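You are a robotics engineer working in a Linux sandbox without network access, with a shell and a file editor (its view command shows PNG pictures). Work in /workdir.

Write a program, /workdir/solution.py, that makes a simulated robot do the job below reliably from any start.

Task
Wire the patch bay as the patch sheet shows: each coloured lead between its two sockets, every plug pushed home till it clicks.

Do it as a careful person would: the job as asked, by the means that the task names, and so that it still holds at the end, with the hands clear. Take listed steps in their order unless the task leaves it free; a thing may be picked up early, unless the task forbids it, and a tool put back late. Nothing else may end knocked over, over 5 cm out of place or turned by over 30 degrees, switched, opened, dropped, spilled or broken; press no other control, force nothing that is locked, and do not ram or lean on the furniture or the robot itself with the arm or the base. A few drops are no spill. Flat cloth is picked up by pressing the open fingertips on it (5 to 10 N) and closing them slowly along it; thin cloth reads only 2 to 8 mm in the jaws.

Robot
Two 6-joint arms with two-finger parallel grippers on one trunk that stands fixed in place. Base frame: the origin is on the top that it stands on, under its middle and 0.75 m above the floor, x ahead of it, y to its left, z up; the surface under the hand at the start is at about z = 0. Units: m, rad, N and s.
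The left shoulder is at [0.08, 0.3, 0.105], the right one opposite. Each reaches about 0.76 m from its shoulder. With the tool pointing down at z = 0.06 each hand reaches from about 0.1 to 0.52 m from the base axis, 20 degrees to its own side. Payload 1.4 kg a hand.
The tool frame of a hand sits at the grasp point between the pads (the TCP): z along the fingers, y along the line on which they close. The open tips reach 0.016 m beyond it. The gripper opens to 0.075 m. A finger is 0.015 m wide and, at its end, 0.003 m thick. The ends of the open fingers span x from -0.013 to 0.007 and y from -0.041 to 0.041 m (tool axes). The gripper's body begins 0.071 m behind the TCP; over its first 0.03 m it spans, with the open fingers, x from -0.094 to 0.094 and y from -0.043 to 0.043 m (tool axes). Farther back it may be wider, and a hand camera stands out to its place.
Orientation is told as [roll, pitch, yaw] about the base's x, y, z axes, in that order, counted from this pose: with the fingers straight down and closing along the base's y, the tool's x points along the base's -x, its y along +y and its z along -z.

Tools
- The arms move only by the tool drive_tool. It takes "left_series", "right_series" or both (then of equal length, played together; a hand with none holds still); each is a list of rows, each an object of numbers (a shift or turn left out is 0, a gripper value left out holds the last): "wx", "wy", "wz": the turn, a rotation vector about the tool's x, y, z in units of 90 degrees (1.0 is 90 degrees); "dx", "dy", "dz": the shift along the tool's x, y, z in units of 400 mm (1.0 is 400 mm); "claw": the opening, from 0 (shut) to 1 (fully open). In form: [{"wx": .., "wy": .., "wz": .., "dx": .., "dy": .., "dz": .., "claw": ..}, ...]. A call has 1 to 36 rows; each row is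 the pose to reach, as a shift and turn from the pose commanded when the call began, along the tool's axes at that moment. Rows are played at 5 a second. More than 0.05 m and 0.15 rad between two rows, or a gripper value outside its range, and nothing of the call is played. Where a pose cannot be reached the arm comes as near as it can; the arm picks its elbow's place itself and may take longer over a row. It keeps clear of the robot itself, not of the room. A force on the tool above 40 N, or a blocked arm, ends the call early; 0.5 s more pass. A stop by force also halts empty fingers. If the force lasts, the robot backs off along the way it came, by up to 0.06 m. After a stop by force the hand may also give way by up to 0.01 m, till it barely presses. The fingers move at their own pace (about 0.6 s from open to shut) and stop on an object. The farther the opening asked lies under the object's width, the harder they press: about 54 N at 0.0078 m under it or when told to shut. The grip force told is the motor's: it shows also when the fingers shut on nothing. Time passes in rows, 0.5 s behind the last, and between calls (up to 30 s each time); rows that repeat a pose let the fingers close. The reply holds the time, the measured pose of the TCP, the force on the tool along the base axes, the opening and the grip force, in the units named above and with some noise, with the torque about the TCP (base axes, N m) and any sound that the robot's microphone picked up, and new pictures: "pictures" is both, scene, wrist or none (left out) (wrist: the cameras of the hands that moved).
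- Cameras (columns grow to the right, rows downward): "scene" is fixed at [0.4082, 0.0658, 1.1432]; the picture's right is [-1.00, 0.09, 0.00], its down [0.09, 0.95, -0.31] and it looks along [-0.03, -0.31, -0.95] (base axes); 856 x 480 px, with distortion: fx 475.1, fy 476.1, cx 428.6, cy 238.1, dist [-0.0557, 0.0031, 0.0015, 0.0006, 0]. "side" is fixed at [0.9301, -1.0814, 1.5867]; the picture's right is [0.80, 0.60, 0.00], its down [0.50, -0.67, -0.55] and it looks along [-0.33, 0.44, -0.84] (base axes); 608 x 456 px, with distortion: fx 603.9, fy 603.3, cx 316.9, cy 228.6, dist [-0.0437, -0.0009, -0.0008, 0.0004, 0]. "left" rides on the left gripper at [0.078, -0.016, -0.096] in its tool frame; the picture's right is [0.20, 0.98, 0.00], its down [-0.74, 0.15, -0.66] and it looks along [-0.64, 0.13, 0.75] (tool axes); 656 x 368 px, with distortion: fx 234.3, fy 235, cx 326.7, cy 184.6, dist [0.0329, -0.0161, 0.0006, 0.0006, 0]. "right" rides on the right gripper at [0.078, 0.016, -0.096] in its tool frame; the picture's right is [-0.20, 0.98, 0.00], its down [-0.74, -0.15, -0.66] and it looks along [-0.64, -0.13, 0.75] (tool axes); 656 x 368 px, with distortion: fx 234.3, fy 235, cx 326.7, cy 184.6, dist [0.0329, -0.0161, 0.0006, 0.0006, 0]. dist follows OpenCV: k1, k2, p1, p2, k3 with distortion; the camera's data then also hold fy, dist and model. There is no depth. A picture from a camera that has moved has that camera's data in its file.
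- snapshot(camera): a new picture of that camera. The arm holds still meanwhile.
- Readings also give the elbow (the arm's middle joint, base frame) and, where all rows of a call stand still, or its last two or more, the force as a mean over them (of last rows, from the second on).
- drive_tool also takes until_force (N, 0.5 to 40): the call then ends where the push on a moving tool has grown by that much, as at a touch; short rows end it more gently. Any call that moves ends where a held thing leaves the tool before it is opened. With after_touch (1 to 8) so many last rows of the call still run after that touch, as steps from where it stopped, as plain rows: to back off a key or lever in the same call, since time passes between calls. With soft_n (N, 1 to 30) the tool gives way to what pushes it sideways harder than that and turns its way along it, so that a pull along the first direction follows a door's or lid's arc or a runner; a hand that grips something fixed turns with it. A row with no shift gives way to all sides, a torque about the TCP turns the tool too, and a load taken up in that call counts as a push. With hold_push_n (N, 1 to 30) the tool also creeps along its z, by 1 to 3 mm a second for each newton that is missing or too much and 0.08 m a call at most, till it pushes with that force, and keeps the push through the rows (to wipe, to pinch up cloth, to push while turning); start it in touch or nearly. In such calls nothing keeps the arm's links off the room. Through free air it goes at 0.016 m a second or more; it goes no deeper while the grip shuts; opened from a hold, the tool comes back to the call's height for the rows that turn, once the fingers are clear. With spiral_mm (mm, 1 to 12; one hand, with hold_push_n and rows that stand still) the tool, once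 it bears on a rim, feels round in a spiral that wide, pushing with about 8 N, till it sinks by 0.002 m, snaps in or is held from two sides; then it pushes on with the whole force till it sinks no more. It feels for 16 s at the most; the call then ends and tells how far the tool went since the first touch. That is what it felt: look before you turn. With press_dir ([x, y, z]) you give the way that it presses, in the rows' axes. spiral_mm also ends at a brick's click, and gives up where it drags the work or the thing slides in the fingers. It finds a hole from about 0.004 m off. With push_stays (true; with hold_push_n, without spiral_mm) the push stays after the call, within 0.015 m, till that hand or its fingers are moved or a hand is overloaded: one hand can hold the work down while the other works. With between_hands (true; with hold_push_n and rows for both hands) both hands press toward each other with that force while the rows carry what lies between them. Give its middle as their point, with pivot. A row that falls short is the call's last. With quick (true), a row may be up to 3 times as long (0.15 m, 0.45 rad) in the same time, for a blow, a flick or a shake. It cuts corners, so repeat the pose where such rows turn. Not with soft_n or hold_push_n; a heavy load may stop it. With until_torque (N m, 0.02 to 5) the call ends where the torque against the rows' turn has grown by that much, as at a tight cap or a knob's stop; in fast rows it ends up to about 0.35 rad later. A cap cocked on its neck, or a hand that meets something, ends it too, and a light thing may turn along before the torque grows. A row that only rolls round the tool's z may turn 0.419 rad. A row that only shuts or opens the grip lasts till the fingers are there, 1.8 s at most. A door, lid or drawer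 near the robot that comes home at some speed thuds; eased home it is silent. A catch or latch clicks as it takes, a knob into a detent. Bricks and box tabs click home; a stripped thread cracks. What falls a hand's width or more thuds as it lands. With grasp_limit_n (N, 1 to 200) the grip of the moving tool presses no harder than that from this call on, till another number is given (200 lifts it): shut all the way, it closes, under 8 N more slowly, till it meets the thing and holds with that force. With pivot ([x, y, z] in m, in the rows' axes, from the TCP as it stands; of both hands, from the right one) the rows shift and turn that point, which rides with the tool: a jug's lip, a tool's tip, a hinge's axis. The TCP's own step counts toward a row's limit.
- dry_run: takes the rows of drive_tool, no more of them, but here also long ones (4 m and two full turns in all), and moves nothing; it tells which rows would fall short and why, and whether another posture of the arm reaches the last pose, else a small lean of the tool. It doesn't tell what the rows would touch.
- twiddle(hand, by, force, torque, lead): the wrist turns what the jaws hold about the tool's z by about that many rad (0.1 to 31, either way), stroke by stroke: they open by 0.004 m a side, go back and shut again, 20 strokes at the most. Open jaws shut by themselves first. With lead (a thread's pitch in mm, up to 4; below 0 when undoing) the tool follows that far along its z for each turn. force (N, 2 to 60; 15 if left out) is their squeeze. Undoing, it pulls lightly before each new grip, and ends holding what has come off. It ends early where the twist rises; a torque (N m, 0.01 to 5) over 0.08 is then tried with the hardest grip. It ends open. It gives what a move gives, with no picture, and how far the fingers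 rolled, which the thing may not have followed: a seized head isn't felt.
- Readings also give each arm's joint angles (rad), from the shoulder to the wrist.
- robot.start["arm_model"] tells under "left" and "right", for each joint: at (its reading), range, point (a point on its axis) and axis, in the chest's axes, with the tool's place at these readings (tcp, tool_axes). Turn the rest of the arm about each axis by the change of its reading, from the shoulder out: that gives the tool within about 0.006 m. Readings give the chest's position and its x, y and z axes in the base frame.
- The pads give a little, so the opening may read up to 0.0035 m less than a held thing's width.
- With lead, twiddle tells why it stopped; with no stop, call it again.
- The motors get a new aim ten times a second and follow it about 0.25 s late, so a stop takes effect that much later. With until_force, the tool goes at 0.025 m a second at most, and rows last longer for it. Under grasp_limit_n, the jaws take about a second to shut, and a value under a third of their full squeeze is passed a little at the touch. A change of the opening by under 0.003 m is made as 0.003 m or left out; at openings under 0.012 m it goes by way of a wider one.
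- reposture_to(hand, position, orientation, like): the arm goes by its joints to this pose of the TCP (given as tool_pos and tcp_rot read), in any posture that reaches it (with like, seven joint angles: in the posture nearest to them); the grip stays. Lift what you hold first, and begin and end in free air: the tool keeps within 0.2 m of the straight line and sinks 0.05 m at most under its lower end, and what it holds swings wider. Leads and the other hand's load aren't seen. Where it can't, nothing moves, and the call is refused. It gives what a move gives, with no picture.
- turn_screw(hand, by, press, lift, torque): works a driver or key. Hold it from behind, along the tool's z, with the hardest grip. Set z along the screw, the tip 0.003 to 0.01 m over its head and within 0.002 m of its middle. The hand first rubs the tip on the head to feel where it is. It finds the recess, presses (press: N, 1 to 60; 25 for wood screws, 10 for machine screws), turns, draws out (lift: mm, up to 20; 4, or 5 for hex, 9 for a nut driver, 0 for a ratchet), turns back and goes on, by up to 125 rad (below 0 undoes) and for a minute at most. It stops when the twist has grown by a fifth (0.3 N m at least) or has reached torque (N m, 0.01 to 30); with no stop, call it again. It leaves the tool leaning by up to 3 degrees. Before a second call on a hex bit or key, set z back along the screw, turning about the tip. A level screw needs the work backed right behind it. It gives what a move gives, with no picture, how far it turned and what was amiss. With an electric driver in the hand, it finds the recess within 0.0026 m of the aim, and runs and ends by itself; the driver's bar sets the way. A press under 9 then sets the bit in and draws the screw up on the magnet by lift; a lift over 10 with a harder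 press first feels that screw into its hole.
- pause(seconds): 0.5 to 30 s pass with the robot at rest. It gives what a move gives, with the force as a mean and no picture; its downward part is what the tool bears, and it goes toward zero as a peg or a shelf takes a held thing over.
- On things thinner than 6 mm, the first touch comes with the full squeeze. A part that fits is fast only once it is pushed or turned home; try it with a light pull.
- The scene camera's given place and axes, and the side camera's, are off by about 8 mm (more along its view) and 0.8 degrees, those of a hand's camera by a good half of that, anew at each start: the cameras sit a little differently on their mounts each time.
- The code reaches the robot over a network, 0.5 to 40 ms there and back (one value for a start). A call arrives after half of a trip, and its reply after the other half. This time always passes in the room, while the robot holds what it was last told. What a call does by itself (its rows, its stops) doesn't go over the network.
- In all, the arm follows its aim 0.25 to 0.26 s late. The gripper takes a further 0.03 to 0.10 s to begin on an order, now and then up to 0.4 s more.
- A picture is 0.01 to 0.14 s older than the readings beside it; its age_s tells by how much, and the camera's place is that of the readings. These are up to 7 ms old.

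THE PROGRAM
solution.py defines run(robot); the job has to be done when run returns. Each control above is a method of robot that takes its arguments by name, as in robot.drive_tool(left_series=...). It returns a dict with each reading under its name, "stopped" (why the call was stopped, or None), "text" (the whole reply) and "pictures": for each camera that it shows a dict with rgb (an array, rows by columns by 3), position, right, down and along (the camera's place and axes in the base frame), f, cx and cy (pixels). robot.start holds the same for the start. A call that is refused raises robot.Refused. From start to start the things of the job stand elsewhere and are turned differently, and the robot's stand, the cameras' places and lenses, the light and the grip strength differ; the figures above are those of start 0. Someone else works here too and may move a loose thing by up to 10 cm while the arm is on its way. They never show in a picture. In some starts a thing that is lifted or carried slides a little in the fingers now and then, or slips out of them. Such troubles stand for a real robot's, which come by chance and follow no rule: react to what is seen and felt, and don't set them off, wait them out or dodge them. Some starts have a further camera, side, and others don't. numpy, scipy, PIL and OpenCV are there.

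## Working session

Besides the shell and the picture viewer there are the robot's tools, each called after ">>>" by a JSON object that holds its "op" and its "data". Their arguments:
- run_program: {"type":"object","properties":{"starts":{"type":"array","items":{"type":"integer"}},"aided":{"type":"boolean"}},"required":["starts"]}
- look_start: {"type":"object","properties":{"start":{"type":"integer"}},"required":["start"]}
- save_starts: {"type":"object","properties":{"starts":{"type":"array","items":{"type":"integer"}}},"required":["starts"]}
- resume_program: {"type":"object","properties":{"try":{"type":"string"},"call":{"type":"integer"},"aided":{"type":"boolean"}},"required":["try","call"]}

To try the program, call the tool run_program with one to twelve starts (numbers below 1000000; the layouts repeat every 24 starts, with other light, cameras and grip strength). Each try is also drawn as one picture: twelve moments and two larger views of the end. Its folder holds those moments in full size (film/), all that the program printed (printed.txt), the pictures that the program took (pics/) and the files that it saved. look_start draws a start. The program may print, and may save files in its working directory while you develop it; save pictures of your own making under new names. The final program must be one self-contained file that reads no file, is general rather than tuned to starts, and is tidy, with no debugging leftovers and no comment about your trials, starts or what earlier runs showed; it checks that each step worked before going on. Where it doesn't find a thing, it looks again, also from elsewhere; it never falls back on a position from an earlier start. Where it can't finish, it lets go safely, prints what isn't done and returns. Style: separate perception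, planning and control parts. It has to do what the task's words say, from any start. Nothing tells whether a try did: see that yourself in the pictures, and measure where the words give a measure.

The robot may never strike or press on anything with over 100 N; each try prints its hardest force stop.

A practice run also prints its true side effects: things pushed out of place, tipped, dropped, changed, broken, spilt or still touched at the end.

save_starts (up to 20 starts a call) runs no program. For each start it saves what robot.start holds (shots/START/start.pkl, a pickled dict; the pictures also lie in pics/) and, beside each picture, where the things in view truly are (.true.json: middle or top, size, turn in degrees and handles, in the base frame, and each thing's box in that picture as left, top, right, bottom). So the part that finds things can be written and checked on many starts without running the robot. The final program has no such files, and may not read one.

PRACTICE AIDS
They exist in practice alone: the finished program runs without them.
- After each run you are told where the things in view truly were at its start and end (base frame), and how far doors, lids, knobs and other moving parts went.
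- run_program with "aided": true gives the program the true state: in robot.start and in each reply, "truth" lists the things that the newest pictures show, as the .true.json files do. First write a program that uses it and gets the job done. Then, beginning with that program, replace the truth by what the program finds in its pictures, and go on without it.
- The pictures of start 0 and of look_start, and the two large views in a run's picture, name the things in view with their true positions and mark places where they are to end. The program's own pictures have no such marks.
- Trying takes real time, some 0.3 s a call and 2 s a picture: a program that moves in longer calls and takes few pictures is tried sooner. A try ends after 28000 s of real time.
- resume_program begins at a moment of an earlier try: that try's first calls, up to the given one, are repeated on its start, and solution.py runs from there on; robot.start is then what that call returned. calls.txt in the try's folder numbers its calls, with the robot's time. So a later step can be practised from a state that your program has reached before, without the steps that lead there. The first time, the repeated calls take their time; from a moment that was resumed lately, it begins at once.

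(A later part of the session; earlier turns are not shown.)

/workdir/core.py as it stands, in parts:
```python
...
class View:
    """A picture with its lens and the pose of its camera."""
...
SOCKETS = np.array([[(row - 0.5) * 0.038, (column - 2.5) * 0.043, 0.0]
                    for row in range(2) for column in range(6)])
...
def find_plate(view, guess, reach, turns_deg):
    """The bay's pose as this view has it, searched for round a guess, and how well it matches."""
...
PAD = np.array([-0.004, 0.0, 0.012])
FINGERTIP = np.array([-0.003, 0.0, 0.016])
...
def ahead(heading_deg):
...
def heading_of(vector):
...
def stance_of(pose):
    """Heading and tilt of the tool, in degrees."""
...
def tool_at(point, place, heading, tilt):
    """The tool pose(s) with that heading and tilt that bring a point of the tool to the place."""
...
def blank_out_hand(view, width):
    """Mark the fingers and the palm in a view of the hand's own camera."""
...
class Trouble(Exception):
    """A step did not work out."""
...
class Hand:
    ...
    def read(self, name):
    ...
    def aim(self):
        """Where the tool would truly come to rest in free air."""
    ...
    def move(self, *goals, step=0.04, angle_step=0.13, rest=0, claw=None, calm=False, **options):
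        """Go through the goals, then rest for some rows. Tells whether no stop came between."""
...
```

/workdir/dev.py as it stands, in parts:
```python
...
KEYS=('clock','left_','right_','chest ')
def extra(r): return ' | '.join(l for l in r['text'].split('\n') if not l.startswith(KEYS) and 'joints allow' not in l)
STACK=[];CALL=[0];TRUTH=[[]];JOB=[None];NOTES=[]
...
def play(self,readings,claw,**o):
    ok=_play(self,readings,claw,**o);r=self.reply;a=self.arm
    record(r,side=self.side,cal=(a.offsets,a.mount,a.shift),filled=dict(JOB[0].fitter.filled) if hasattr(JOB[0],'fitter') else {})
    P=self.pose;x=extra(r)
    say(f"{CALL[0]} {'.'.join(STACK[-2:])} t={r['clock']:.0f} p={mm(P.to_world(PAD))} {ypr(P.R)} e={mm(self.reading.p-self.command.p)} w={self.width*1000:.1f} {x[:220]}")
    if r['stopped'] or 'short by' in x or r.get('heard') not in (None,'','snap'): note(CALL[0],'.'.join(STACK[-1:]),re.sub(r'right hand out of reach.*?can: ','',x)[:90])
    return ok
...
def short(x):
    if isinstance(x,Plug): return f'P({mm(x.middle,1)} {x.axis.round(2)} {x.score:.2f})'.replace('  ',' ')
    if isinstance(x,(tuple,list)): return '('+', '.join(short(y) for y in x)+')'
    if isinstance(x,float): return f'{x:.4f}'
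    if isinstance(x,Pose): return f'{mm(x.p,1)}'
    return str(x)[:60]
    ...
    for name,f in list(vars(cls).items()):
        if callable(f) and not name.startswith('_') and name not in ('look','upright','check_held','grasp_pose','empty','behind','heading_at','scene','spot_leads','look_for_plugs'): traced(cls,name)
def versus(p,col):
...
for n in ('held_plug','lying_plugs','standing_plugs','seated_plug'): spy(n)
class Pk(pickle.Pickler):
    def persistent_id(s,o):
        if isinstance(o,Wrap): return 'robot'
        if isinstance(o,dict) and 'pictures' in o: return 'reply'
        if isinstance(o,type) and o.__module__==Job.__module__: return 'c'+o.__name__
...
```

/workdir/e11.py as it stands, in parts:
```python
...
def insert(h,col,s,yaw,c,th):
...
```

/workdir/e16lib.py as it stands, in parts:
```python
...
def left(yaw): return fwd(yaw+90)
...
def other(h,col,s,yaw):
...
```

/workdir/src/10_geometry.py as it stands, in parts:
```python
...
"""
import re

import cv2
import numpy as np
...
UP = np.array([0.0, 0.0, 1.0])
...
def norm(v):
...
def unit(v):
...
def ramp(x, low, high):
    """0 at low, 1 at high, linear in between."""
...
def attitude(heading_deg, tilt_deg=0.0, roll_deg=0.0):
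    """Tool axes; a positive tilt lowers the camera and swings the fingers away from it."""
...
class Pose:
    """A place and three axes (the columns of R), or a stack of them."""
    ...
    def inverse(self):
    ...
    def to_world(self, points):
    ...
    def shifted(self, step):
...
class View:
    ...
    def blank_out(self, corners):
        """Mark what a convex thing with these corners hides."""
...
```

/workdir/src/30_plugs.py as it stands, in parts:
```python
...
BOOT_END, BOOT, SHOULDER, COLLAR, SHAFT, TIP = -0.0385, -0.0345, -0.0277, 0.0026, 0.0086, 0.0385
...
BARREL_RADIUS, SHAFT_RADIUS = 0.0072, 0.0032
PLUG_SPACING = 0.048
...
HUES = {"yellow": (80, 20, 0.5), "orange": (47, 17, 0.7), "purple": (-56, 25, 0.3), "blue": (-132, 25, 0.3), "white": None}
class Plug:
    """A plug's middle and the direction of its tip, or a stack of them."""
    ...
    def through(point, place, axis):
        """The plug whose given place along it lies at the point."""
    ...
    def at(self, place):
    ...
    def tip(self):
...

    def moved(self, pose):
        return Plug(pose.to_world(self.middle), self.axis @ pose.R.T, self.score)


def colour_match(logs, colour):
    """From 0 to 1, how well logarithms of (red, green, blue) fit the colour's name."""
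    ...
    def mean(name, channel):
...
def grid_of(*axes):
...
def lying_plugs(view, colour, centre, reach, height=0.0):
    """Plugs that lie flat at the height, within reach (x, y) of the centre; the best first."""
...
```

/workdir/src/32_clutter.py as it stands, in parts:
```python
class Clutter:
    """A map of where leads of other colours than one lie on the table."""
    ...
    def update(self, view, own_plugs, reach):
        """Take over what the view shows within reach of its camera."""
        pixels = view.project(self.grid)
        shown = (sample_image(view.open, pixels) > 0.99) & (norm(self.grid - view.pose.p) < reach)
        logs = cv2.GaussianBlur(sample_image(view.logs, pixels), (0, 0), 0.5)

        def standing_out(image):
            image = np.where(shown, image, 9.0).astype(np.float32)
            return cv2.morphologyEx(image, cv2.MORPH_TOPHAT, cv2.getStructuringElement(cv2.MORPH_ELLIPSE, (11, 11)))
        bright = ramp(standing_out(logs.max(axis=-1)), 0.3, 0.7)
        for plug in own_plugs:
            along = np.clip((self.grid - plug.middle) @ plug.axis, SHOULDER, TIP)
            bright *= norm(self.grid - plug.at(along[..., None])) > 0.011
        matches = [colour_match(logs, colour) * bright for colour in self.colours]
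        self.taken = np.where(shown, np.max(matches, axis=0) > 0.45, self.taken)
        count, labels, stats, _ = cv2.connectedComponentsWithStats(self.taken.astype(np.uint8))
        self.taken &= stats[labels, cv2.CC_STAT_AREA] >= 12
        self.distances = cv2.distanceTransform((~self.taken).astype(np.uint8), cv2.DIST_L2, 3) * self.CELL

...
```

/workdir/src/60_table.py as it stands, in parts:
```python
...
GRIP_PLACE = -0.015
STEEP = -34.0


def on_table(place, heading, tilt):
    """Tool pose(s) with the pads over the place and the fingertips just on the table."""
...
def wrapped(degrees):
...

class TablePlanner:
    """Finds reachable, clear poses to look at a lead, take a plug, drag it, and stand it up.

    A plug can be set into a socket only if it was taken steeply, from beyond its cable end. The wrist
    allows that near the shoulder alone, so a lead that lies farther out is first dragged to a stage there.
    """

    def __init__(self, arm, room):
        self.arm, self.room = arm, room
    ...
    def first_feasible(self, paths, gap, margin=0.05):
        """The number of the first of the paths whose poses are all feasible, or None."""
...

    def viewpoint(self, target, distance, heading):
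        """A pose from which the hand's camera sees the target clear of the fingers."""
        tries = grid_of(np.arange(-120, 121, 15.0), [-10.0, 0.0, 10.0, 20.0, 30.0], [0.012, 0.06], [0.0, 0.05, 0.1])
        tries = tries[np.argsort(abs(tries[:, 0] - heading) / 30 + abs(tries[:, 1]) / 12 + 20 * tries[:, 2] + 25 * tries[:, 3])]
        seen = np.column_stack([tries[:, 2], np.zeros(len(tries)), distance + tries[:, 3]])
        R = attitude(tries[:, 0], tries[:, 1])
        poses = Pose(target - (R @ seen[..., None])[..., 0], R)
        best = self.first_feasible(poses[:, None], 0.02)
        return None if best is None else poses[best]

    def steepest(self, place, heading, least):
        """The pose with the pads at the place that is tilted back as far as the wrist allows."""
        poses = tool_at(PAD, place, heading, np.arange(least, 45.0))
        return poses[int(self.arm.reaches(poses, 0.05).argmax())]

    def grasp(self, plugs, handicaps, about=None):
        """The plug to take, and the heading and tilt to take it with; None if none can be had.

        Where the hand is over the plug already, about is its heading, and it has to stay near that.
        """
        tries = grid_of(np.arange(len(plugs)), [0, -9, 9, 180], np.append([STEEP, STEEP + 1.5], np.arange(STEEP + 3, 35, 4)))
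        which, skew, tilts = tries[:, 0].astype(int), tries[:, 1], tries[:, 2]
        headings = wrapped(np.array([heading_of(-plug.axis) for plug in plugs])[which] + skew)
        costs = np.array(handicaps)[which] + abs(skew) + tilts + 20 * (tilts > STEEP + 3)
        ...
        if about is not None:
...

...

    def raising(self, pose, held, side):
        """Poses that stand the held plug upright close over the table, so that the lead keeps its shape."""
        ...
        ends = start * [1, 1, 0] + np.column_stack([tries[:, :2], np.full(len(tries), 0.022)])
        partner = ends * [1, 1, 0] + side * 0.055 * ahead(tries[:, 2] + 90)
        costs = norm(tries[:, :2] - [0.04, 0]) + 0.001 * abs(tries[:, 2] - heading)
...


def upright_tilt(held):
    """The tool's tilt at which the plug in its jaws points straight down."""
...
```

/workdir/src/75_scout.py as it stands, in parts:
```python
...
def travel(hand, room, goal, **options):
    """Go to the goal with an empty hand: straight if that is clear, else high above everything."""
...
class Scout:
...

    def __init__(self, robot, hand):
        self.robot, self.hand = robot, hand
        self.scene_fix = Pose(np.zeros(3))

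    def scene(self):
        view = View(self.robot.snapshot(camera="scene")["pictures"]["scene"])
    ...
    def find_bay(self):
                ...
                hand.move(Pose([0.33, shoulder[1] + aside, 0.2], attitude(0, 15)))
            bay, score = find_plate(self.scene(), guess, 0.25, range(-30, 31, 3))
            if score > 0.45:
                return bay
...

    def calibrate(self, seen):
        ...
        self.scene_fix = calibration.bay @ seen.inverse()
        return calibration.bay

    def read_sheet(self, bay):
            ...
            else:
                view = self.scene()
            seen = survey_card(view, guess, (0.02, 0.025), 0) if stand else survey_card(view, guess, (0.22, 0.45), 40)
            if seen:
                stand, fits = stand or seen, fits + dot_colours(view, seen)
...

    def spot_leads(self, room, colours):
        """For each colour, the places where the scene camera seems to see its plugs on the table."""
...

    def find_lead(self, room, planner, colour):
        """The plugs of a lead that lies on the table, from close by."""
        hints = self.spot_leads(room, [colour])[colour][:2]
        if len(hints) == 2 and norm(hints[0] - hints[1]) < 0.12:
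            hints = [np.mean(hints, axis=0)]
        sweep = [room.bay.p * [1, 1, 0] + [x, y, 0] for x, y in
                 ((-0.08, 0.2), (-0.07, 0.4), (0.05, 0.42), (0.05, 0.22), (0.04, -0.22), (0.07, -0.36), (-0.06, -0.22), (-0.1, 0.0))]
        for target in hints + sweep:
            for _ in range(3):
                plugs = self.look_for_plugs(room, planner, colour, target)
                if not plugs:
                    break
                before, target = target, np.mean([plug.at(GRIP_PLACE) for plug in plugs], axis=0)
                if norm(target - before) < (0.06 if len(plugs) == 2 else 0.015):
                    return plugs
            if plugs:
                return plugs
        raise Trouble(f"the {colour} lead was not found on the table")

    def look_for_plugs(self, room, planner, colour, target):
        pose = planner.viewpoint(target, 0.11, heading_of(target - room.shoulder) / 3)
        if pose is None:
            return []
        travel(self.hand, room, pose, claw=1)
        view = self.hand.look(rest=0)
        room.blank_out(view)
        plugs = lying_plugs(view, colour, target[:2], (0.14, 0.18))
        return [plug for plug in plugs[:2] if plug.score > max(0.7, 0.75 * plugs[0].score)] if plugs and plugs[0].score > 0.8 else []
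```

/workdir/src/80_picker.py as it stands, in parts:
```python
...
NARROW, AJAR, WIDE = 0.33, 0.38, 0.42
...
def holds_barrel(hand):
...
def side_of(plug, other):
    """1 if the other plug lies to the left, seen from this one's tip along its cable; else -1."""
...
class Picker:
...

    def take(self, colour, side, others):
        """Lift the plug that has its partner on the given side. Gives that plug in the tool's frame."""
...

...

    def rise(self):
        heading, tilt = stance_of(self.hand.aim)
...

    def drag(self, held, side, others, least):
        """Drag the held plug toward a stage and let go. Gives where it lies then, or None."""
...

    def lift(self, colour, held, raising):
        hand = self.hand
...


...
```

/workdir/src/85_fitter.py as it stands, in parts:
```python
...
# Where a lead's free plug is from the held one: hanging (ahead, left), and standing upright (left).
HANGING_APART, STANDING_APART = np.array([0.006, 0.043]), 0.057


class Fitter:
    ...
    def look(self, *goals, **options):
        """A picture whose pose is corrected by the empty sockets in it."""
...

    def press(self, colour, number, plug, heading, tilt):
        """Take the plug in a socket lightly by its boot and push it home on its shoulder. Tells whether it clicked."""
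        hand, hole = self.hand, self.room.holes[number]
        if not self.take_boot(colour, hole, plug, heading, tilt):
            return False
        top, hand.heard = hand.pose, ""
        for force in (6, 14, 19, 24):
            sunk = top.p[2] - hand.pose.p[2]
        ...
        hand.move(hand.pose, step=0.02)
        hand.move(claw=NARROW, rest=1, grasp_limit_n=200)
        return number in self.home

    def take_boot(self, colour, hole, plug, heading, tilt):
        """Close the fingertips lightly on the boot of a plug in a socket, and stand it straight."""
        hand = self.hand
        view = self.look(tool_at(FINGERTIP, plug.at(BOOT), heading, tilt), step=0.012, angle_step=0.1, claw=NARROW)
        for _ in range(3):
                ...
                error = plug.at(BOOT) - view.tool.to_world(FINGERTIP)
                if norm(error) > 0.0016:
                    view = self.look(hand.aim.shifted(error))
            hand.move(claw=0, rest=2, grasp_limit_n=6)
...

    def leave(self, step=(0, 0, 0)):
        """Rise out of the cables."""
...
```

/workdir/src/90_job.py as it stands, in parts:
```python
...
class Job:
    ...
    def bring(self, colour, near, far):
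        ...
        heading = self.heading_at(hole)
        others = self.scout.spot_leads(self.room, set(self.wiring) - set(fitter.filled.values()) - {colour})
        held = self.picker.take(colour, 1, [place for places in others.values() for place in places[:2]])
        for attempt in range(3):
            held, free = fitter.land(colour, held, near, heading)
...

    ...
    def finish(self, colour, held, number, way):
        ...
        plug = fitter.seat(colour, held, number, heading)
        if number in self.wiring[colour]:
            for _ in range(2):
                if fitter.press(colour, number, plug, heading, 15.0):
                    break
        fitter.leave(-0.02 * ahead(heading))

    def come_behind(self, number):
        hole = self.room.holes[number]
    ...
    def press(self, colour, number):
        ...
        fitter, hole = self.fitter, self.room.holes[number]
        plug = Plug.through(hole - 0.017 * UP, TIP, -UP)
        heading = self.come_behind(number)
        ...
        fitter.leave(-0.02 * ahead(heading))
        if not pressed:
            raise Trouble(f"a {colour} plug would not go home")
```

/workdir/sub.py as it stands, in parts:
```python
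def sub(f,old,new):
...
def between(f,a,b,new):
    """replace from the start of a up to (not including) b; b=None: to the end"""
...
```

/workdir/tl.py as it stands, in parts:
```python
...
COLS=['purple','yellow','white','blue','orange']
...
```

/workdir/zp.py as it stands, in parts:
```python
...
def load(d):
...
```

View /workdir/v/a.png

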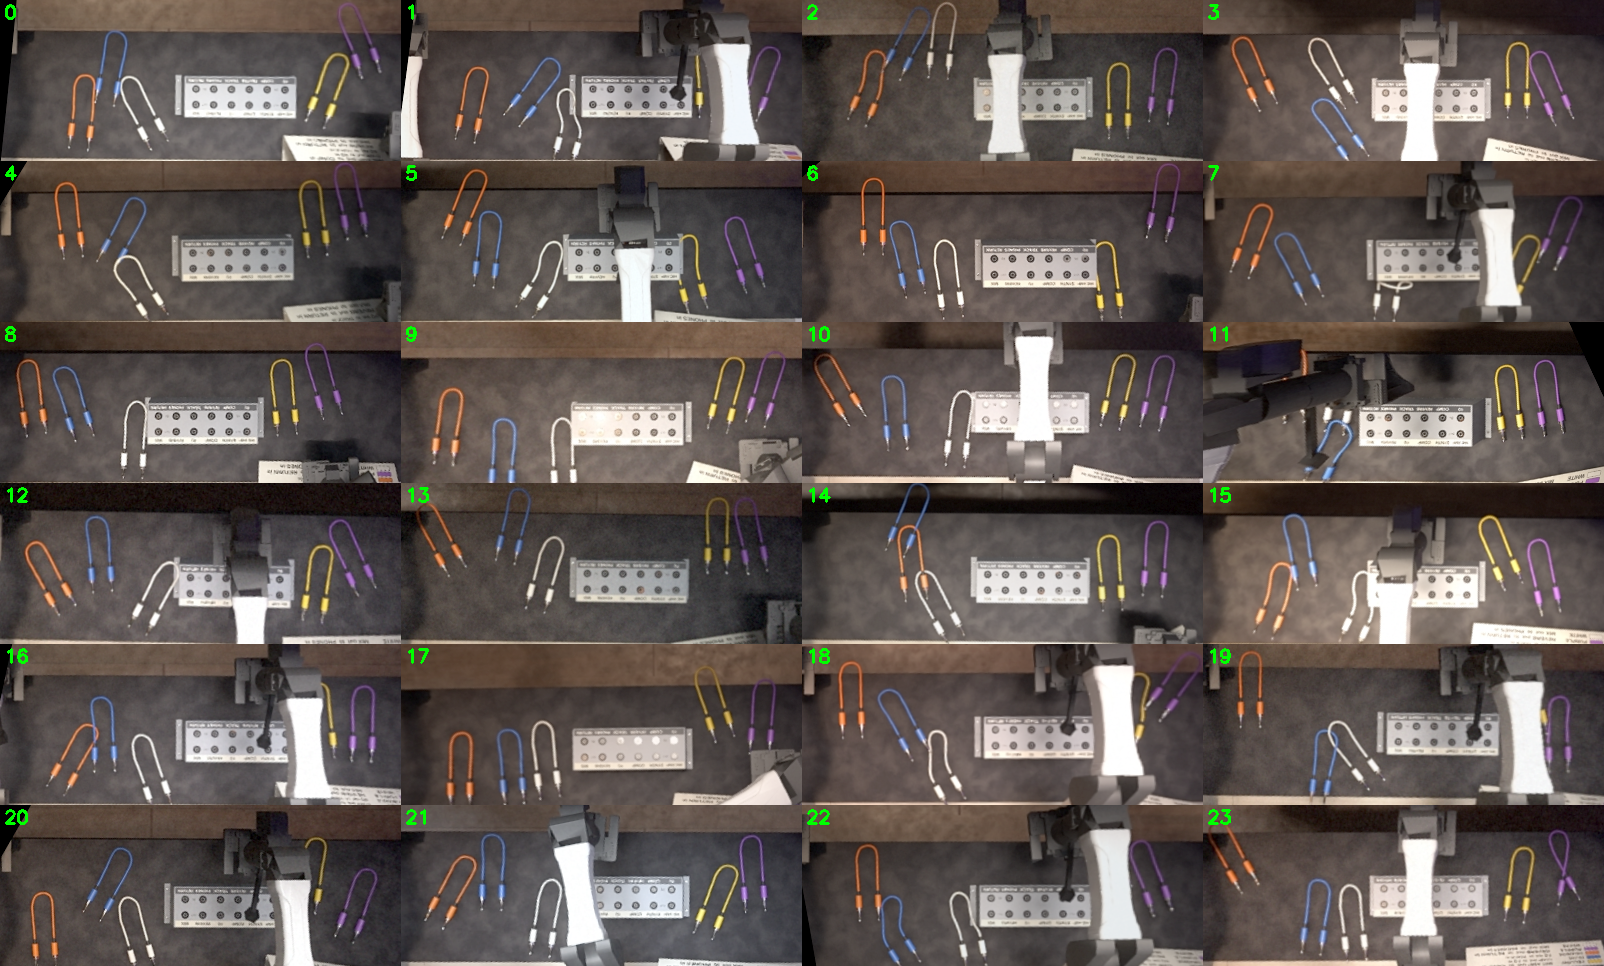

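```bash
cd /workdir; python3 - <<'E'
from sub import *
sub('10_geometry.py','import re\n','import re\nfrom collections import namedtuple\n')
between('32_clutter.py','        bright = ramp','        self.taken = np.where','''        bright = ramp(standing_out(logs.max(axis=-1)), 0.3, 0.7)
        not_metal = np.all([np.ones_like(shown)] + [plug.gaps(self.grid, COLLAR) > 0.009 for plug in own_plugs], axis=0)
        matches = [colour_match(logs, colour) * bright * (True if HUES[colour] else not_metal) for colour in self.colours]
''')
sub('30_plugs.py','''    def moved(self, pose):''','''    def gaps(self, points, start=BOOT_END):
        """How far points are from the plug's axis between the given place and its tip."""
        along = np.clip((points - self.middle) @ self.axis, start, TIP)
        return norm(points - self.at(along[..., None]))

    def moved(self, pose):''')
sub('60_table.py','''STEEP = -34.0
''','''CABLE_PLACES = (-0.06, -0.085)
STEEP = -34.0

Grasp = namedtuple("Grasp", "plug place heading tilt")
''')
sub('60_table.py','''class TablePlanner:''','''def finger_marks(places, along):
    """Points of the table that the fingers sweep when they close at the places on things that lie along so."""
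    ahead_by, aside = grid_of([-0.008, 0.002, 0.012, 0.022], [-0.018, -0.013, -0.008, 0.008, 0.013, 0.018]).T[..., None]
    return places[..., None, :] + ahead_by * along[..., None, :] + aside * np.cross(UP, along)[..., None, :]


def lead_marks(places, along, side):
    """Points of the table under a lead in its shape of rest, given where one plug is taken and its partner's side."""
    legs = grid_of(np.arange(-0.045, 0.11, 0.012), [0.0, PLUG_SPACING])
    bend = [(0.108 + 0.024 * np.sin(angle), 0.024 * (1 - np.cos(angle))) for angle in np.linspace(0, np.pi, 7)]
    ahead_by, aside = np.vstack([legs, bend]).T[..., None]
    return places[..., None, :] + ahead_by * along[..., None, :] + side * aside * np.cross(UP, along)[..., None, :]


class TablePlanner:''')
between('60_table.py','    def viewpoint','    def steepest','''    def viewpoint(self, target, heading):
        """A pose from which the hand's camera sees the target clear of the fingers."""
        tries = grid_of(np.arange(-90, 91, 15.0), np.arange(-20, 31, 10.0), [0.015, 0.035], [-0.08, 0.0, 0.08], [0.11, 0.15, 0.2])
        costs = abs(tries[:, 0] - heading) / 40 + abs(tries[:, 1]) / 15 + abs(tries[:, 2:]) @ [30, 15, 25]
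        tries = tries[np.argsort(costs)]
        R = attitude(tries[:, 0], tries[:, 1])
        poses = Pose(target - (R @ tries[:, 2:, None])[..., 0], R)
        best = self.first_feasible(poses[:, None], 0.02)
        return None if best is None else poses[best]

''')
between('60_table.py','    def grasp(','    def raising','''    def grasp(self, plugs, handicaps, clutter, about=None):
        """How to take hold of a lead: by a barrel if there is room for the fingers, else by the cable. None if it can't be.

        Where the hand is over the plug already, about is its heading, and it has to stay near that.
        """
        holds, burdens = [], []
        for plug, handicap in zip(plugs, handicaps):
            for place in (GRIP_PLACE,) + CABLE_PLACES:
                marks = finger_marks(plug.at(place), -plug.axis)
                gaps = [clutter.gaps(marks)] + [other.gaps(marks, -0.07) - 0.004 for other in plugs if other is not plug]
                holds.append((plug, place))
                burdens.append(handicap + 100 * (place != GRIP_PLACE) - 100 * place + 300 * np.mean(np.min(gaps, axis=0) < 0.003) ** 0.2)
        tries = grid_of(np.arange(len(holds)), [0, -9, 9, 180], np.append([STEEP, STEEP + 1.5], np.arange(STEEP + 3, 35, 4)))
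        which, skew, tilts = tries[:, 0].astype(int), tries[:, 1], tries[:, 2]
        headings = wrapped(np.array([heading_of(-plug.axis) for plug, _ in holds])[which] + skew)
        costs = np.array(burdens)[which] + abs(skew) + tilts + 20 * (tilts > STEEP + 3)
        order = np.argsort(costs, kind="stable")
        if about is not None:
            order = order[abs(wrapped(headings[order] - about)) < 50]
        poses = on_table(np.array([plug.at(place) for plug, place in holds])[which[order]], headings[order], tilts[order])
        best = self.first_feasible(poses[:, None], *((0.005, 0.05) if about is None else (0.002, 0.04)))
        return None if best is None else Grasp(*holds[which[order[best]]], headings[order[best]], tilts[order[best]])

    def drag(self, pose, plug, side, clutter, least):
        """Poses that drag the lead in the jaws to a stage, or that at least turn it toward one."""
        start, place = pose.to_world(PAD) * [1, 1, 0], plug.at(GRIP_PLACE) * [1, 1, 0]
        heading, tilt = stance_of(pose)
        spots, along = self.stages[:, :3], ahead(self.stages[:, 3])
        swing = wrapped(self.stages[:, 3] - heading_of(-plug.axis))
        parts = np.linspace(0, 1, 7)[1:]
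        marks, beside = lead_marks(spots, along, side), side * PLUG_SPACING * np.cross(UP, along)
        trails = place + parts[:, None] * (spots - place)[:, None]
        trails = np.concatenate([trails, trails + beside[:, None]], axis=1)
        costs = norm(spots - place) + 0.0012 * abs(swing)
        costs += 0.2 * (costs < least) + 3 * np.maximum(0.025 - self.room.gaps(spots + beside), 0)
        costs += 15 * np.maximum(0.014 - clutter.gaps(finger_marks(spots, along)).min(axis=1), 0)
        costs += 0.25 * np.sqrt(np.mean(clutter.gaps(marks) < 0.01, axis=1)) + 0.2 * np.mean(self.room.gaps(marks) < 0, axis=1)
        costs += 0.2 * np.mean(clutter.gaps(trails) < 0.015, axis=1)
        order = np.argsort(costs)[:400]
        ends = spots[order] + (start - place) @ unit(-plug.axis * [1, 1, 0]) * along[order]
        for share in (1.0, 0.6, 0.3, 0.0):
            places = start + parts[:, None] * (ends - start)[:, None]
            paths = on_table(places, heading + share * swing[order, None] * parts, tilt)
            paths = paths[(self.room.gaps(places) > 0.008).all(axis=1)]
            best = self.first_feasible(paths, 0.002, 0.0)
            if best is not None:
                return list(paths[best])
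        return None

''')
sub('60_table.py','def raising(self, pose, held, side):','def raising(self, pose, held):')
sub('60_table.py','ends * [1, 1, 0] + side * 0.055 *','ends * [1, 1, 0] + 0.055 *')

between('75_scout.py','    def spot_leads',None,'''    def find_lead(self, room, planner, colour):
        """The plugs of a lead that lies on the table, from close by, and a map of the other leads."""
        views = self.overviews + [self.scene()]
        clutter, hints = Clutter(colour, room.bay.p + [0.0, 0.06, 0.0]), []
        for view in views:
            room.blank_out(view)
        for view in views[::-1]:
            plugs = [plug for plug in lying_plugs(view, colour, room.bay.p[:2] + [0, 0.06], (0.19, 0.55))[:2] if plug.score > 0.72]
            places = [plug.at(GRIP_PLACE) for plug in plugs]
            if view is views[-1]:
                clutter.update(view, plugs, 3.0)
            if len(plugs) == 2 and norm(places[0] - places[1]) < 0.12 and plugs[1].score > 0.8:
                hints.insert(0, np.mean(places, axis=0))
                break
            hints += places
        looked, best = [], []
        for target in hints + [room.bay.p * [1, 1, 0] + [x, y, 0] for x, y in self.TABLE_LOOKS]:
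            for _ in range(3):
                if not best and any(norm(target - place) < 0.04 for place in looked):
                    break
                looked.append(target)
                plugs = self.look_for_plugs(room, planner, colour, target, clutter)
                best = max(best, plugs, key=lambda found: sum(plug.score for plug in found))
                if not plugs:
                    break
                target = np.mean([plug.at(GRIP_PLACE) for plug in plugs], axis=0)
                if norm(target - looked[-1]) < (0.06 if len(plugs) == 2 else 0.015):
                    break
            if best and best[0].score > 0.82:
                return best, clutter
            best = []
        raise Trouble(f"the {colour} lead was not found on the table")

    def look_for_plugs(self, room, planner, colour, target, clutter):
        pose = planner.viewpoint(target, heading_of(target - room.shoulder) / 3)
        if pose is None:
            return []
        travel(self.hand, room, pose, claw=1)
        view = self.hand.look(rest=0)
        room.blank_out(view)
        plugs = lying_plugs(view, colour, target[:2], (0.14, 0.18))
        plugs = [plug for plug in plugs[:2] if plug.score > max(0.7, 0.75 * plugs[0].score)]
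        blank_out_hand(view, self.hand.width)
        clutter.update(view, plugs, 0.3)
        return plugs


''')
sub('75_scout.py','''
    def __init__(self, robot, hand):''','''    # Places on the table, from the bay's middle, where a lead is looked for when the scene camera doesn't show it.
    TABLE_LOOKS = ((-0.08, 0.2), (-0.08, 0.36), (0.05, 0.42), (0.05, 0.22), (0.04, -0.22), (0.07, -0.36), (-0.06, -0.22), (-0.1, 0.0))

    def __init__(self, robot, hand):''')
sub('75_scout.py','''        self.scene_fix = Pose(np.zeros(3))
''','''        self.scene_fix = Pose(np.zeros(3))
        self.overviews = []
''')
sub('75_scout.py','''            bay, score = find_plate(self.scene(), guess, 0.25, range(-30, 31, 3))
''','''            self.overviews.append(self.scene())
            bay, score = find_plate(self.overviews[-1], guess, 0.25, range(-30, 31, 3))
''')
sub('75_scout.py','''        return calibration.bay
''','''        for view in self.overviews:
            view.pose = self.scene_fix @ view.pose
        return calibration.bay
''')
sub('75_scout.py','''                view = self.scene()
            seen''','''                view = self.scene()
                self.overviews.append(view)
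            seen''')

between('80_picker.py','    def take(','    def rise','''    def take(self, colour):
        """Lift the plug that has its partner on the left. Gives that plug in the tool's frame."""
        hand, plugs, misses, pulls = self.hand, None, 0, 0
        for _ in range(12):
            if not plugs:
                plugs, clutter = self.scout.find_lead(self.room, self.planner, colour)
                plugs = plugs[::side_of(*plugs)] if len(plugs) == 2 else plugs
            grasp = self.planner.grasp(plugs, [0, 150] if misses % 3 < 2 else [150, 0], clutter)
            if grasp is None:
                raise Trouble(f"the {colour} lead lies out of reach")
            side, plugs = 1 if grasp.plug is plugs[0] else -1, None
            held, grasp, side = self.pinch(colour, grasp, side, clutter)
            if held is None:
                misses += 1
                continue
            crossed = pulls < 2 and clutter.gaps(lead_marks(grasp.plug.at(GRIP_PLACE), -grasp.plug.axis, side))[6:].min() < 0.002
            steep = side == 1 and grasp.place == GRIP_PLACE and 48 < upright_tilt(held) < 60.5
            raising = steep and not crossed and self.planner.raising(hand.pose, held)
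            if raising:
                return self.lift(colour, held, raising)
            pulls += crossed
            dragged = self.drag(held, side, clutter, 0.02 if side == 1 and not crossed else 0.08)
            if dragged and side == 1 and grasp.place == GRIP_PLACE:
                plugs = [dragged]
            else:
                misses += dragged is None
                self.rise()
        raise Trouble(f"the {colour} lead could not be picked up")

    def pinch(self, colour, grasp, side, clutter):
        """Close the fingers on a lying lead, after a close look.

        Gives the plug in the tool's frame (None after a miss), the grasp as it was made, and the partner's side.
        """
        hand, planner = self.hand, self.planner
        for _ in range(3):
            before, place = grasp, grasp.plug.at(grasp.place)
            if norm(hand.aim.to_world(PAD) - place) > 0.05:
                travel(hand, self.room, planner.steepest(place + 0.06 * UP, grasp.heading, grasp.tilt), claw=AJAR)
            view = hand.look(planner.steepest(place + 0.022 * UP, grasp.heading, grasp.tilt), step=0.02, claw=AJAR)
            plugs = self.close_look(view, colour, grasp.plug, clutter)
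            grasp = plugs and planner.grasp(plugs, [0, 1000], clutter, grasp.heading)
            if not grasp or grasp.plug is not plugs[0]:
                self.rise()
                return None, before, side
            side = side_of(*plugs) if len(plugs) == 2 else side
            if norm(grasp.plug.at(grasp.place) - place) < 0.015 and abs(wrapped(grasp.heading - before.heading)) < 15:
                break
        goal = on_table(grasp.plug.at(grasp.place), grasp.heading, grasp.tilt).shifted((hand.aim.p - hand.pose.p) * [1, 1, 0])
        hand.move(goal.shifted(0.012 * UP), goal.shifted(-0.002 * UP), step=0.008, rest=1)
        hand.move(claw=0, rest=2)
        if not (holds_barrel(hand) if grasp.place == GRIP_PLACE else 0.002 < hand.width < 0.0075):
            hand.move(claw=AJAR, rest=1)
            self.rise()
            return None, grasp, side
        held = grasp.plug.moved(on_table(hand.pose.to_world(PAD), *stance_of(hand.pose)).inverse())
        return Plug(held.middle * [1, 0, 1], held.axis * [1, 0, 1]), grasp, side

    def close_look(self, view, colour, expected, clutter):
        """The plug that lies about as expected, then its partner if that shows close by."""
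        place = expected.at(GRIP_PLACE)
        plugs = [plug for plug in lying_plugs(view, colour, place[:2], (0.03, 0.03)) if plug.score > 0.6 and plug.axis @ expected.axis > 0.6]
        plugs.sort(key=lambda plug: 15 * norm(plug.at(GRIP_PLACE) - place) - plug.score)
        if not plugs or norm(plugs[0].at(GRIP_PLACE) - place) > 0.035:
            return []
        plugs = plugs[:1] + [plug for plug in plugs[1:2] if plug.score > 0.85]
        self.room.blank_out(view)
        blank_out_hand(view, self.hand.width)
        clutter.update(view, plugs, 0.25)
        return plugs

''')
between('80_picker.py','    def drag(','    def lift','''    def drag(self, held, side, clutter, least):
        """Drag the held lead toward a stage and let go. Gives where its plug lies then, or None."""
        hand = self.hand
        path = self.planner.drag(hand.pose, held.moved(hand.pose), side, clutter, least)
        if path:
            hand.move(*(pose.shifted(0.009 * UP) for pose in [hand.pose] + path), path[-1].shifted(0.002 * UP),
                      step=0.015, angle_step=0.08)
        plug = held.moved(hand.pose) if path and hand.width > 0.002 else None
        hand.move(claw=AJAR, rest=1)
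        return plug and Plug(plug.middle * [1, 1, 0] + BARREL_RADIUS * UP, plug.axis * [1, 1, 0])

''')
sub('90_job.py','''        others = self.scout.spot_leads(self.room, set(self.wiring) - set(fitter.filled.values()) - {colour})
        held = self.picker.take(colour, 1, [place for places in others.values() for place in places[:2]])
''','''        held = self.picker.take(colour)
''')
# press from above
sub('85_fitter.py','''    def press(self, colour, number, plug, heading, tilt):
        """Take the plug in a socket lightly by its boot and push it home on its shoulder. Tells whether it clicked."""
        hand, hole = self.hand, self.room.holes[number]
        if not self.take_boot(colour, hole, plug, heading, tilt):
            return False
        top, hand.heard = hand.pose, ""
''','''    def press(self, colour, number, plug, heading):
        """Push the plug in a socket home, from a stance behind it and back to one. Tells whether it clicked.

        The hand is stood up high over the plug, or the corner of a finger would pass through the cable's loop.
        """
        hand, hole = self.hand, self.room.holes[number]
        over = hole * [1, 1, 0] + 0.14 * UP
        hand.move(tool_at(FINGERTIP, over - 0.015 * ahead(heading), heading, 50.0), tool_at(FINGERTIP, over, heading, PRESS_TILT),
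                  step=0.025, claw=AJAR)
        for _ in range(2):
            if number not in self.home and self.take_boot(colour, hole, plug, heading):
                self.bear_down(number)
        hand.move(tool_at(FINGERTIP, over - 0.012 * UP, heading, PRESS_TILT), tool_at(FINGERTIP, over - 0.015 * ahead(heading), heading, 45.0),
                  step=0.025, claw=AJAR)
        return number in self.home

    def bear_down(self, number):
        """Push on the shoulder of the plug whose boot is in the fingers, harder and harder till it clicks."""
        hand = self.hand
        top, hand.heard = hand.pose, ""
''')
sub('85_fitter.py','''        hand.move(claw=NARROW, rest=1, grasp_limit_n=200)
        return number in self.home
''','''        hand.move(claw=NARROW, rest=1, grasp_limit_n=200)
''')
sub('85_fitter.py','def take_boot(self, colour, hole, plug, heading, tilt):','def take_boot(self, colour, hole, plug, heading):')
sub('85_fitter.py','plug.at(BOOT), heading, tilt), step=0.012, angle_step=0.1, claw=NARROW)','plug.at(BOOT), heading, PRESS_TILT), step=0.015, claw=NARROW)')
sub('85_fitter.py','''                if norm(error) > 0.0016:
''','''                if norm(error) > 0.0016 and norm(hand.aim.p - hand.pose.p) < 0.018:
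''')
sub('85_fitter.py','''STANDING_APART = np.array([0.006, 0.043]), 0.057
''','''STANDING_APART = np.array([0.006, 0.043]), 0.057
PRESS_TILT = 15.0
''')
between('85_fitter.py','    def leave',None,'''    def leave(self):
        """Draw back out of the cables, then rise."""
        heading, tilt = stance_of(self.hand.aim)
        place = self.hand.aim.to_world(PAD) - 0.025 * ahead(heading) + 0.03 * UP
        self.hand.move(tool_at(PAD, place, heading, min(tilt, 50.0)), tool_at(PAD, place * [1, 1, 0] + 0.23 * UP, max(heading, -50.0), 40.0), step=0.03)


''')
between('90_job.py','        if number in self.wiring[colour]:','    def come_behind','''        if number in self.wiring[colour]:
            fitter.press(colour, number, plug, heading)
        fitter.leave()

''')
between('90_job.py','        plug = Plug.through(hole - 0.017','        if not pressed','''        pressed = fitter.press(colour, number, Plug.through(hole - 0.017 * UP, TIP, -UP), self.come_behind(number))
        fitter.leave()
''')
sub('dev.py',"'behind','heading_at'","'behind','close_look','heading_at'")
sub('dev.py',"    if isinstance(x,(tuple,list))","    if isinstance(x,Clutter): return ''\n    if isinstance(x,(tuple,list))")
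sub('dev.py',"re.sub(r'right hand out of reach.*?can: ','',x)[:90]","re.sub(r'right hand out of reach.*?can: |stops so far[^|]*\\\\| |\\\\(right hand\\\\)| \\\\(1 is at the shoulder\\\\)','',x)[:70]")
sub('dev.py',"if not l.startswith(KEYS) and","if not l.startswith(KEYS+('stops so far',)) and")
sub('dev.py',"        if isinstance(o,Wrap): return 'robot'","        if isinstance(o,View): o.channels={}\n        if isinstance(o,Wrap): return 'robot'")
E
python3 build.py dev.py e24.py; grep -n "note(CALL" dev.py | cut -c1-260
```

```text
undefined: []
38:    if r['stopped'] or 'short by' in x or r.get('heard') not in (None,'','snap'): note(CALL[0],'.'.join(STACK[-1:]),re.sub(r'right hand out of reach.*?can: |stops so far[^|]*\\| |\\(right hand\\)| \\(1 is at the shoulder\\)','',x)[:70])
```

```bash
cd /workdir; python3 - <<'E'
s=open('dev.py').read()
s=s.replace("[^|]*\\\\| |\\\\(right hand\\\\)| \\\\(1 is at the shoulder\\\\)","[^|]*\\| |\\(right hand\\)| \\(1 is at the shoulder\\)")
s=s.replace("        if isinstance(o,View): o.channels={}\n","")
s=s.replace("class Pk(","""def _get(s): return {k:v for k,v in vars(s).items() if k not in('logs','grey','open','channels')}
def _set(s,d):
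    vars(s).update(d);s.open=np.ones(s.rgb.shape[:2],np.float32);s.logs=np.log(s.rgb.astype(np.float32)+6);s.grey=np.log(s.rgb.mean(axis=2,dtype=np.float32)+12);s.channels={}
View.__getstate__=_get;View.__setstate__=_set
class Pk(""")
open('dev.py','w').write(s)
E
python3 build.py dev.py e24.py; df -h /workdir | tail -1; du -sh runs
```

```text
undefined: []
/dev/vda        252G  4.2G   77G   6% /
2.6G	runs
```

>>> {"op": "run_program", "data": {"starts": [0,6,9,14], "aided": true}}

```text
start 0: the program ran to its end; ended at 607 s after 391 calls; force stops 0; side effects: pb blue lead is still touched; picture: runs/030_start0/film.png
truly, at the start (base frame, m): purple patch lead middle [0.471, -0.582, 0.0]; purple jack plug middle [0.386, -0.638, 0.007], turned 109.0 degrees; purple jack plug middle [0.37, -0.593, 0.007], turned 109.0 degrees; yellow patch lead middle [0.346, -0.536, 0.004]; yellow jack plug middle [0.245, -0.524, 0.007], turned 69.0 degrees; yellow jack plug middle [0.262, -0.479, 0.007], turned 70.0 degrees; white patch lead middle [0.282, -0.039, 0.004]; white jack plug middle [0.205, -0.106, 0.007], turned 118.0 degrees; white jack plug middle [0.183, -0.064, 0.007], turned 118.0 degrees; blue patch lead middle [0.397, 0.014, 0.004]; blue jack plug middle [0.295, 0.008, 0.007], turned 80.0 degrees; blue jack plug middle [0.304, 0.055, 0.007], turned 79.0 degrees; orange patch lead middle [0.285, 0.09, 0.004]; orange jack plug middle [0.183, 0.075, 0.007], turned 83.0 degrees; orange jack plug middle [0.189, 0.122, 0.007], turned 83.0 degrees; patch sheet middle [0.11, -0.58, 0.107], turned 89.0 degrees
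truly, at the end (base frame, m): purple patch lead middle [0.298, -0.212, 0.151]; purple jack plug middle [0.271, -0.226, 0.054], turned 16.0 degrees; purple jack plug middle [0.309, -0.183, 0.054], turned 51.0 degrees; yellow patch lead middle [0.301, -0.358, 0.158]; yellow jack plug middle [0.271, -0.355, 0.066], turned 42.0 degrees; yellow jack plug middle [0.309, -0.355, 0.054], turned 20.0 degrees; white patch lead middle [0.299, -0.204, 0.154]; white jack plug middle [0.271, -0.183, 0.054], turned 19.0 degrees; white jack plug middle [0.309, -0.225, 0.061], turned 50.0 degrees; blue patch lead middle [0.283, -0.437, 0.132]; blue jack plug middle [0.31, -0.444, 0.031], turned 39.0 degrees; blue jack plug middle [0.309, -0.398, 0.054], turned 43.0 degrees; orange patch lead middle [0.297, -0.264, 0.152]; orange jack plug middle [0.271, -0.269, 0.054], turned 66.0 degrees; orange jack plug middle [0.309, -0.268, 0.054], turned 45.0 degrees; burnt valve middle [0.2, 0.48, 0.044], turned 90.0 degrees
b bl 124s ; b ye 196s ; b or 280s ; b wh 379s ; b pu 488s ; p pu 511s ; s wh 551s ; s or 589s ; TROUBLE 391 the blue plug could not be taken out of its socket
cpu 30

start 6: the program ran to its end; ended at 618 s after 384 calls; force stops 0; side effects: pb orange lead is still touched; picture: runs/030_start6/film.png
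truly, at the start (base frame, m): purple patch lead middle [0.472, -0.614, 0.0]; purple jack plug middle [0.37, -0.615, 0.007], turned 77.0 degrees; purple jack plug middle [0.381, -0.568, 0.007], turned 77.0 degrees; yellow patch lead middle [0.28, -0.46, 0.004]; yellow jack plug middle [0.184, -0.493, 0.007], turned 96.0 degrees; yellow jack plug middle [0.179, -0.446, 0.007], turned 96.0 degrees; white patch lead middle [0.283, -0.069, 0.004]; white jack plug middle [0.188, -0.105, 0.007], turned 98.0 degrees; white jack plug middle [0.181, -0.058, 0.007], turned 98.0 degrees; blue patch lead middle [0.335, 0.035, 0.004]; blue jack plug middle [0.244, -0.01, 0.007], turned 102.0 degrees; blue jack plug middle [0.234, 0.037, 0.007], turned 102.0 degrees; orange patch lead middle [0.439, 0.111, 0.004]; orange jack plug middle [0.34, 0.086, 0.007], turned 90.0 degrees; orange jack plug middle [0.34, 0.134, 0.007], turned 90.0 degrees; patch sheet middle [0.047, -0.565, 0.107], turned 89.0 degrees
truly, at the end (base frame, m): purple patch lead middle [0.298, -0.208, 0.152]; purple jack plug middle [0.271, -0.225, 0.054], turned 38.0 degrees; purple jack plug middle [0.309, -0.183, 0.054], turned 53.0 degrees; yellow patch lead middle [0.303, -0.36, 0.157]; yellow jack plug middle [0.271, -0.355, 0.066], turned 42.0 degrees; yellow jack plug middle [0.309, -0.355, 0.054], turned 16.0 degrees; white patch lead middle [0.3, -0.203, 0.152]; white jack plug middle [0.271, -0.183, 0.054], turned 20.0 degrees; white jack plug middle [0.309, -0.225, 0.058], turned 54.0 degrees; blue patch lead middle [0.249, -0.404, 0.104]; blue jack plug middle [0.276, -0.467, 0.019], turned 0.0 degrees; blue jack plug middle [0.309, -0.398, 0.054], turned 17.0 degrees; orange patch lead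 middle [0.282, -0.254, 0.138]; orange jack plug middle [0.29, -0.317, 0.064], turned -12.0 degrees; orange jack plug middle [0.309, -0.268, 0.054], turned 38.0 degrees; burnt valve middle [0.2, 0.48, 0.044], turned 90.0 degrees
b bl 166s ; b ye 275s ; b or 373s ; b wh 443s ; b pu 531s ; p pu 555s ; s wh 600s ; TROUBLE 384 the orange plug could not be taken out of its socket
cpu 30

start 9: the program ran to its end; ended at 485 s after 313 calls; force stops 0; side effects: pb white lead is still touched; picture: runs/030_start9/film.png
truly, at the start (base frame, m): purple patch lead middle [0.414, -0.637, 0.004]; purple jack plug middle [0.312, -0.631, 0.007], turned 73.0 degrees; purple jack plug middle [0.326, -0.585, 0.007], turned 73.0 degrees; yellow patch lead middle [0.399, -0.537, 0.004]; yellow jack plug middle [0.297, -0.536, 0.007], turned 76.0 degrees; yellow jack plug middle [0.309, -0.489, 0.007], turned 76.0 degrees; white patch lead middle [0.243, -0.118, 0.004]; white jack plug middle [0.146, -0.148, 0.007], turned 94.0 degrees; white jack plug middle [0.143, -0.1, 0.007], turned 94.0 degrees; blue patch lead middle [0.245, 0.027, 0.004]; blue jack plug middle [0.145, 0.007, 0.007], turned 88.0 degrees; blue jack plug middle [0.147, 0.055, 0.007], turned 88.0 degrees; orange patch lead middle [0.319, 0.161, 0.004]; orange jack plug middle [0.218, 0.148, 0.007], turned 84.0 degrees; orange jack plug middle [0.223, 0.196, 0.007], turned 84.0 degrees; patch sheet middle [0.075, -0.59, 0.107], turned 75.0 degrees
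truly, at the end (base frame, m): purple patch lead middle [0.299, -0.209, 0.152]; purple jack plug middle [0.271, -0.226, 0.054], turned 43.0 degrees; purple jack plug middle [0.309, -0.183, 0.054], turned 56.0 degrees; yellow patch lead middle [0.286, -0.409, 0.121]; yellow jack plug middle [0.225, -0.382, 0.029], turned 57.0 degrees; yellow jack plug middle [0.309, -0.355, 0.054], turned 34.0 degrees; white patch lead middle [0.274, -0.27, 0.134]; white jack plug middle [0.232, -0.254, 0.034], turned 54.0 degrees; white jack plug middle [0.309, -0.226, 0.054], turned 40.0 degrees; blue patch lead middle [0.282, -0.454, 0.102]; blue jack plug middle [0.33, -0.434, 0.017], turned 44.0 degrees; blue jack plug middle [0.309, -0.398, 0.054], turned 20.0 degrees; orange patch lead middle [0.302, -0.28, 0.164]; orange jack plug middle [0.255, -0.304, 0.082], turned 36.0 degrees; orange jack plug middle [0.309, -0.269, 0.054], turned 38.0 degrees; burnt valve middle [0.2, 0.48, 0.044], turned 90.0 degrees
b bl 101s ; b ye 184s ; b or 270s ; b wh 358s ; b pu 449s ; p pu 469s ; TROUBLE 313 the white plug could not be taken out of its socket
cpu 25

start 14: the program ran to its end; ended at 162 s after 80 calls; force stops 0; side effects: pb blue lead b is still touched; picture: runs/030_start14/film.png
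truly, at the start (base frame, m): purple patch lead middle [0.381, -0.605, 0.004]; purple jack plug middle [0.281, -0.621, 0.007], turned 86.0 degrees; purple jack plug middle [0.284, -0.573, 0.007], turned 86.0 degrees; yellow patch lead middle [0.344, -0.487, 0.004]; yellow jack plug middle [0.247, -0.517, 0.007], turned 94.0 degrees; yellow jack plug middle [0.244, -0.469, 0.007], turned 94.0 degrees; white patch lead middle [0.252, -0.039, 0.004]; white jack plug middle [0.177, -0.108, 0.007], turned 118.0 degrees; white jack plug middle [0.153, -0.066, 0.007], turned 120.0 degrees; blue patch lead middle [0.473, 0.001, 0.0]; blue jack plug middle [0.372, 0.015, 0.007], turned 68.0 degrees; blue jack plug middle [0.39, 0.06, 0.007], turned 69.0 degrees; orange patch lead middle [0.365, 0.013, 0.004]; orange jack plug middle [0.269, -0.026, 0.007], turned 99.0 degrees; orange jack plug middle [0.264, 0.026, 0.007], turned 97.0 degrees; patch sheet middle [0.027, -0.557, 0.107], turned 118.0 degrees
truly, at the end (base frame, m): purple patch lead middle [0.381, -0.605, 0.004]; purple jack plug middle [0.281, -0.621, 0.007], turned 86.0 degrees; purple jack plug middle [0.284, -0.573, 0.007], turned 86.0 degrees; yellow patch lead middle [0.344, -0.487, 0.004]; yellow jack plug middle [0.247, -0.517, 0.007], turned 94.0 degrees; yellow jack plug middle [0.244, -0.469, 0.007], turned 94.0 degrees; white patch lead middle [0.249, -0.039, 0.004]; white jack plug middle [0.176, -0.11, 0.007], turned 119.0 degrees; white jack plug middle [0.151, -0.067, 0.007], turned 122.0 degrees; blue patch lead middle [0.261, -0.451, 0.384]; blue jack plug middle [0.261, -0.438, 0.247], turned 74.0 degrees; blue jack plug middle [0.273, -0.396, 0.368], turned 45.0 degrees; orange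 patch lead middle [0.274, 0.077, 0.004]; orange jack plug middle [0.259, -0.04, 0.008], turned 155.0 degrees; orange jack plug middle [0.152, 0.077, 0.007], turned 102.0 degrees; thumb nut middle [0.248, 0.604, 0.134], turned 90.0 degrees
48 pinch row 18 (row 18: joint 6 at its end; short by 0.002 m and 0.122 rad) ; TROUBLE 80 the blue lead would not stand on the bay
cpu 11
```

```bash
cd /workdir; cat > ev.py <<'E'
# ev.py run : moments when a plug that sat in a socket changed height / left
from zp import *
for run in sys.argv[1:]:
    L=load(run);by=-0.2405 if int(run.split('start')[1])%24==8 else -0.2905;H=SOCKETS+[0.29,by,0];state={};last=0;out=[]
    for k in sorted(L):
        r=L[k]
        if not(r.get('truth') and r['pictures']): continue
        for col in COLS:
            P=[np.array(t['centre']) for t in r['truth'] if t['name']==col+' jack plug']
            if len(P)<2: continue
            now={}
            for c in P:
                d=norm((H-c)[:,:2]);n=d.argmin()
                if d[n]<0.005 and c[2]<0.078: now[int(n)]=c[2]
            for n,(z,k0) in state.get(col,{}).items():
                if (n not in now or now[n]>z+0.003) and not (n not in now and 'align' in r['tag'] and col==r.get('colour',col) and r['filled'].get(n) is None):
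                    out.append(f"{col}{n} z={z*1000:.0f}->{now.get(n,0)*1000:.0f} {k0}..{k} {r['tag'][-22:]}")
            state[col]={n:(z,k) for n,z in now.items()}
    print(run,*out,sep='\n  ')
E
python3 ev.py 030_start0 030_start6 030_start9
```

```text
030_start0
  blue0 z=70->0 60..62 finish.press.take_boot
  white3 z=65->74 238..248 bring.take.find_lead
  purple4 z=65->74 302..314 press.press.take_boot
030_start6
  blue0 z=65->0 82..84 finish.press.take_boot
  blue6 z=65->69 82..84 finish.press.take_boot
  orange2 z=66->0 217..227 bring.take.find_lead
  white3 z=66->74 264..274 bring.take.find_lead
  purple4 z=66->74 320..332 press.press.take_boot
  orange2 z=63->0 379..380 ft.unplug.take_upright
030_start9
  blue0 z=66->0 52..54 finish.press.take_boot
  yellow1 z=66->0 109..111 finish.press.take_boot
  orange2 z=66->0 167..177 bring.take.find_lead
  white3 z=66->0 221..231 bring.take.find_lead
```

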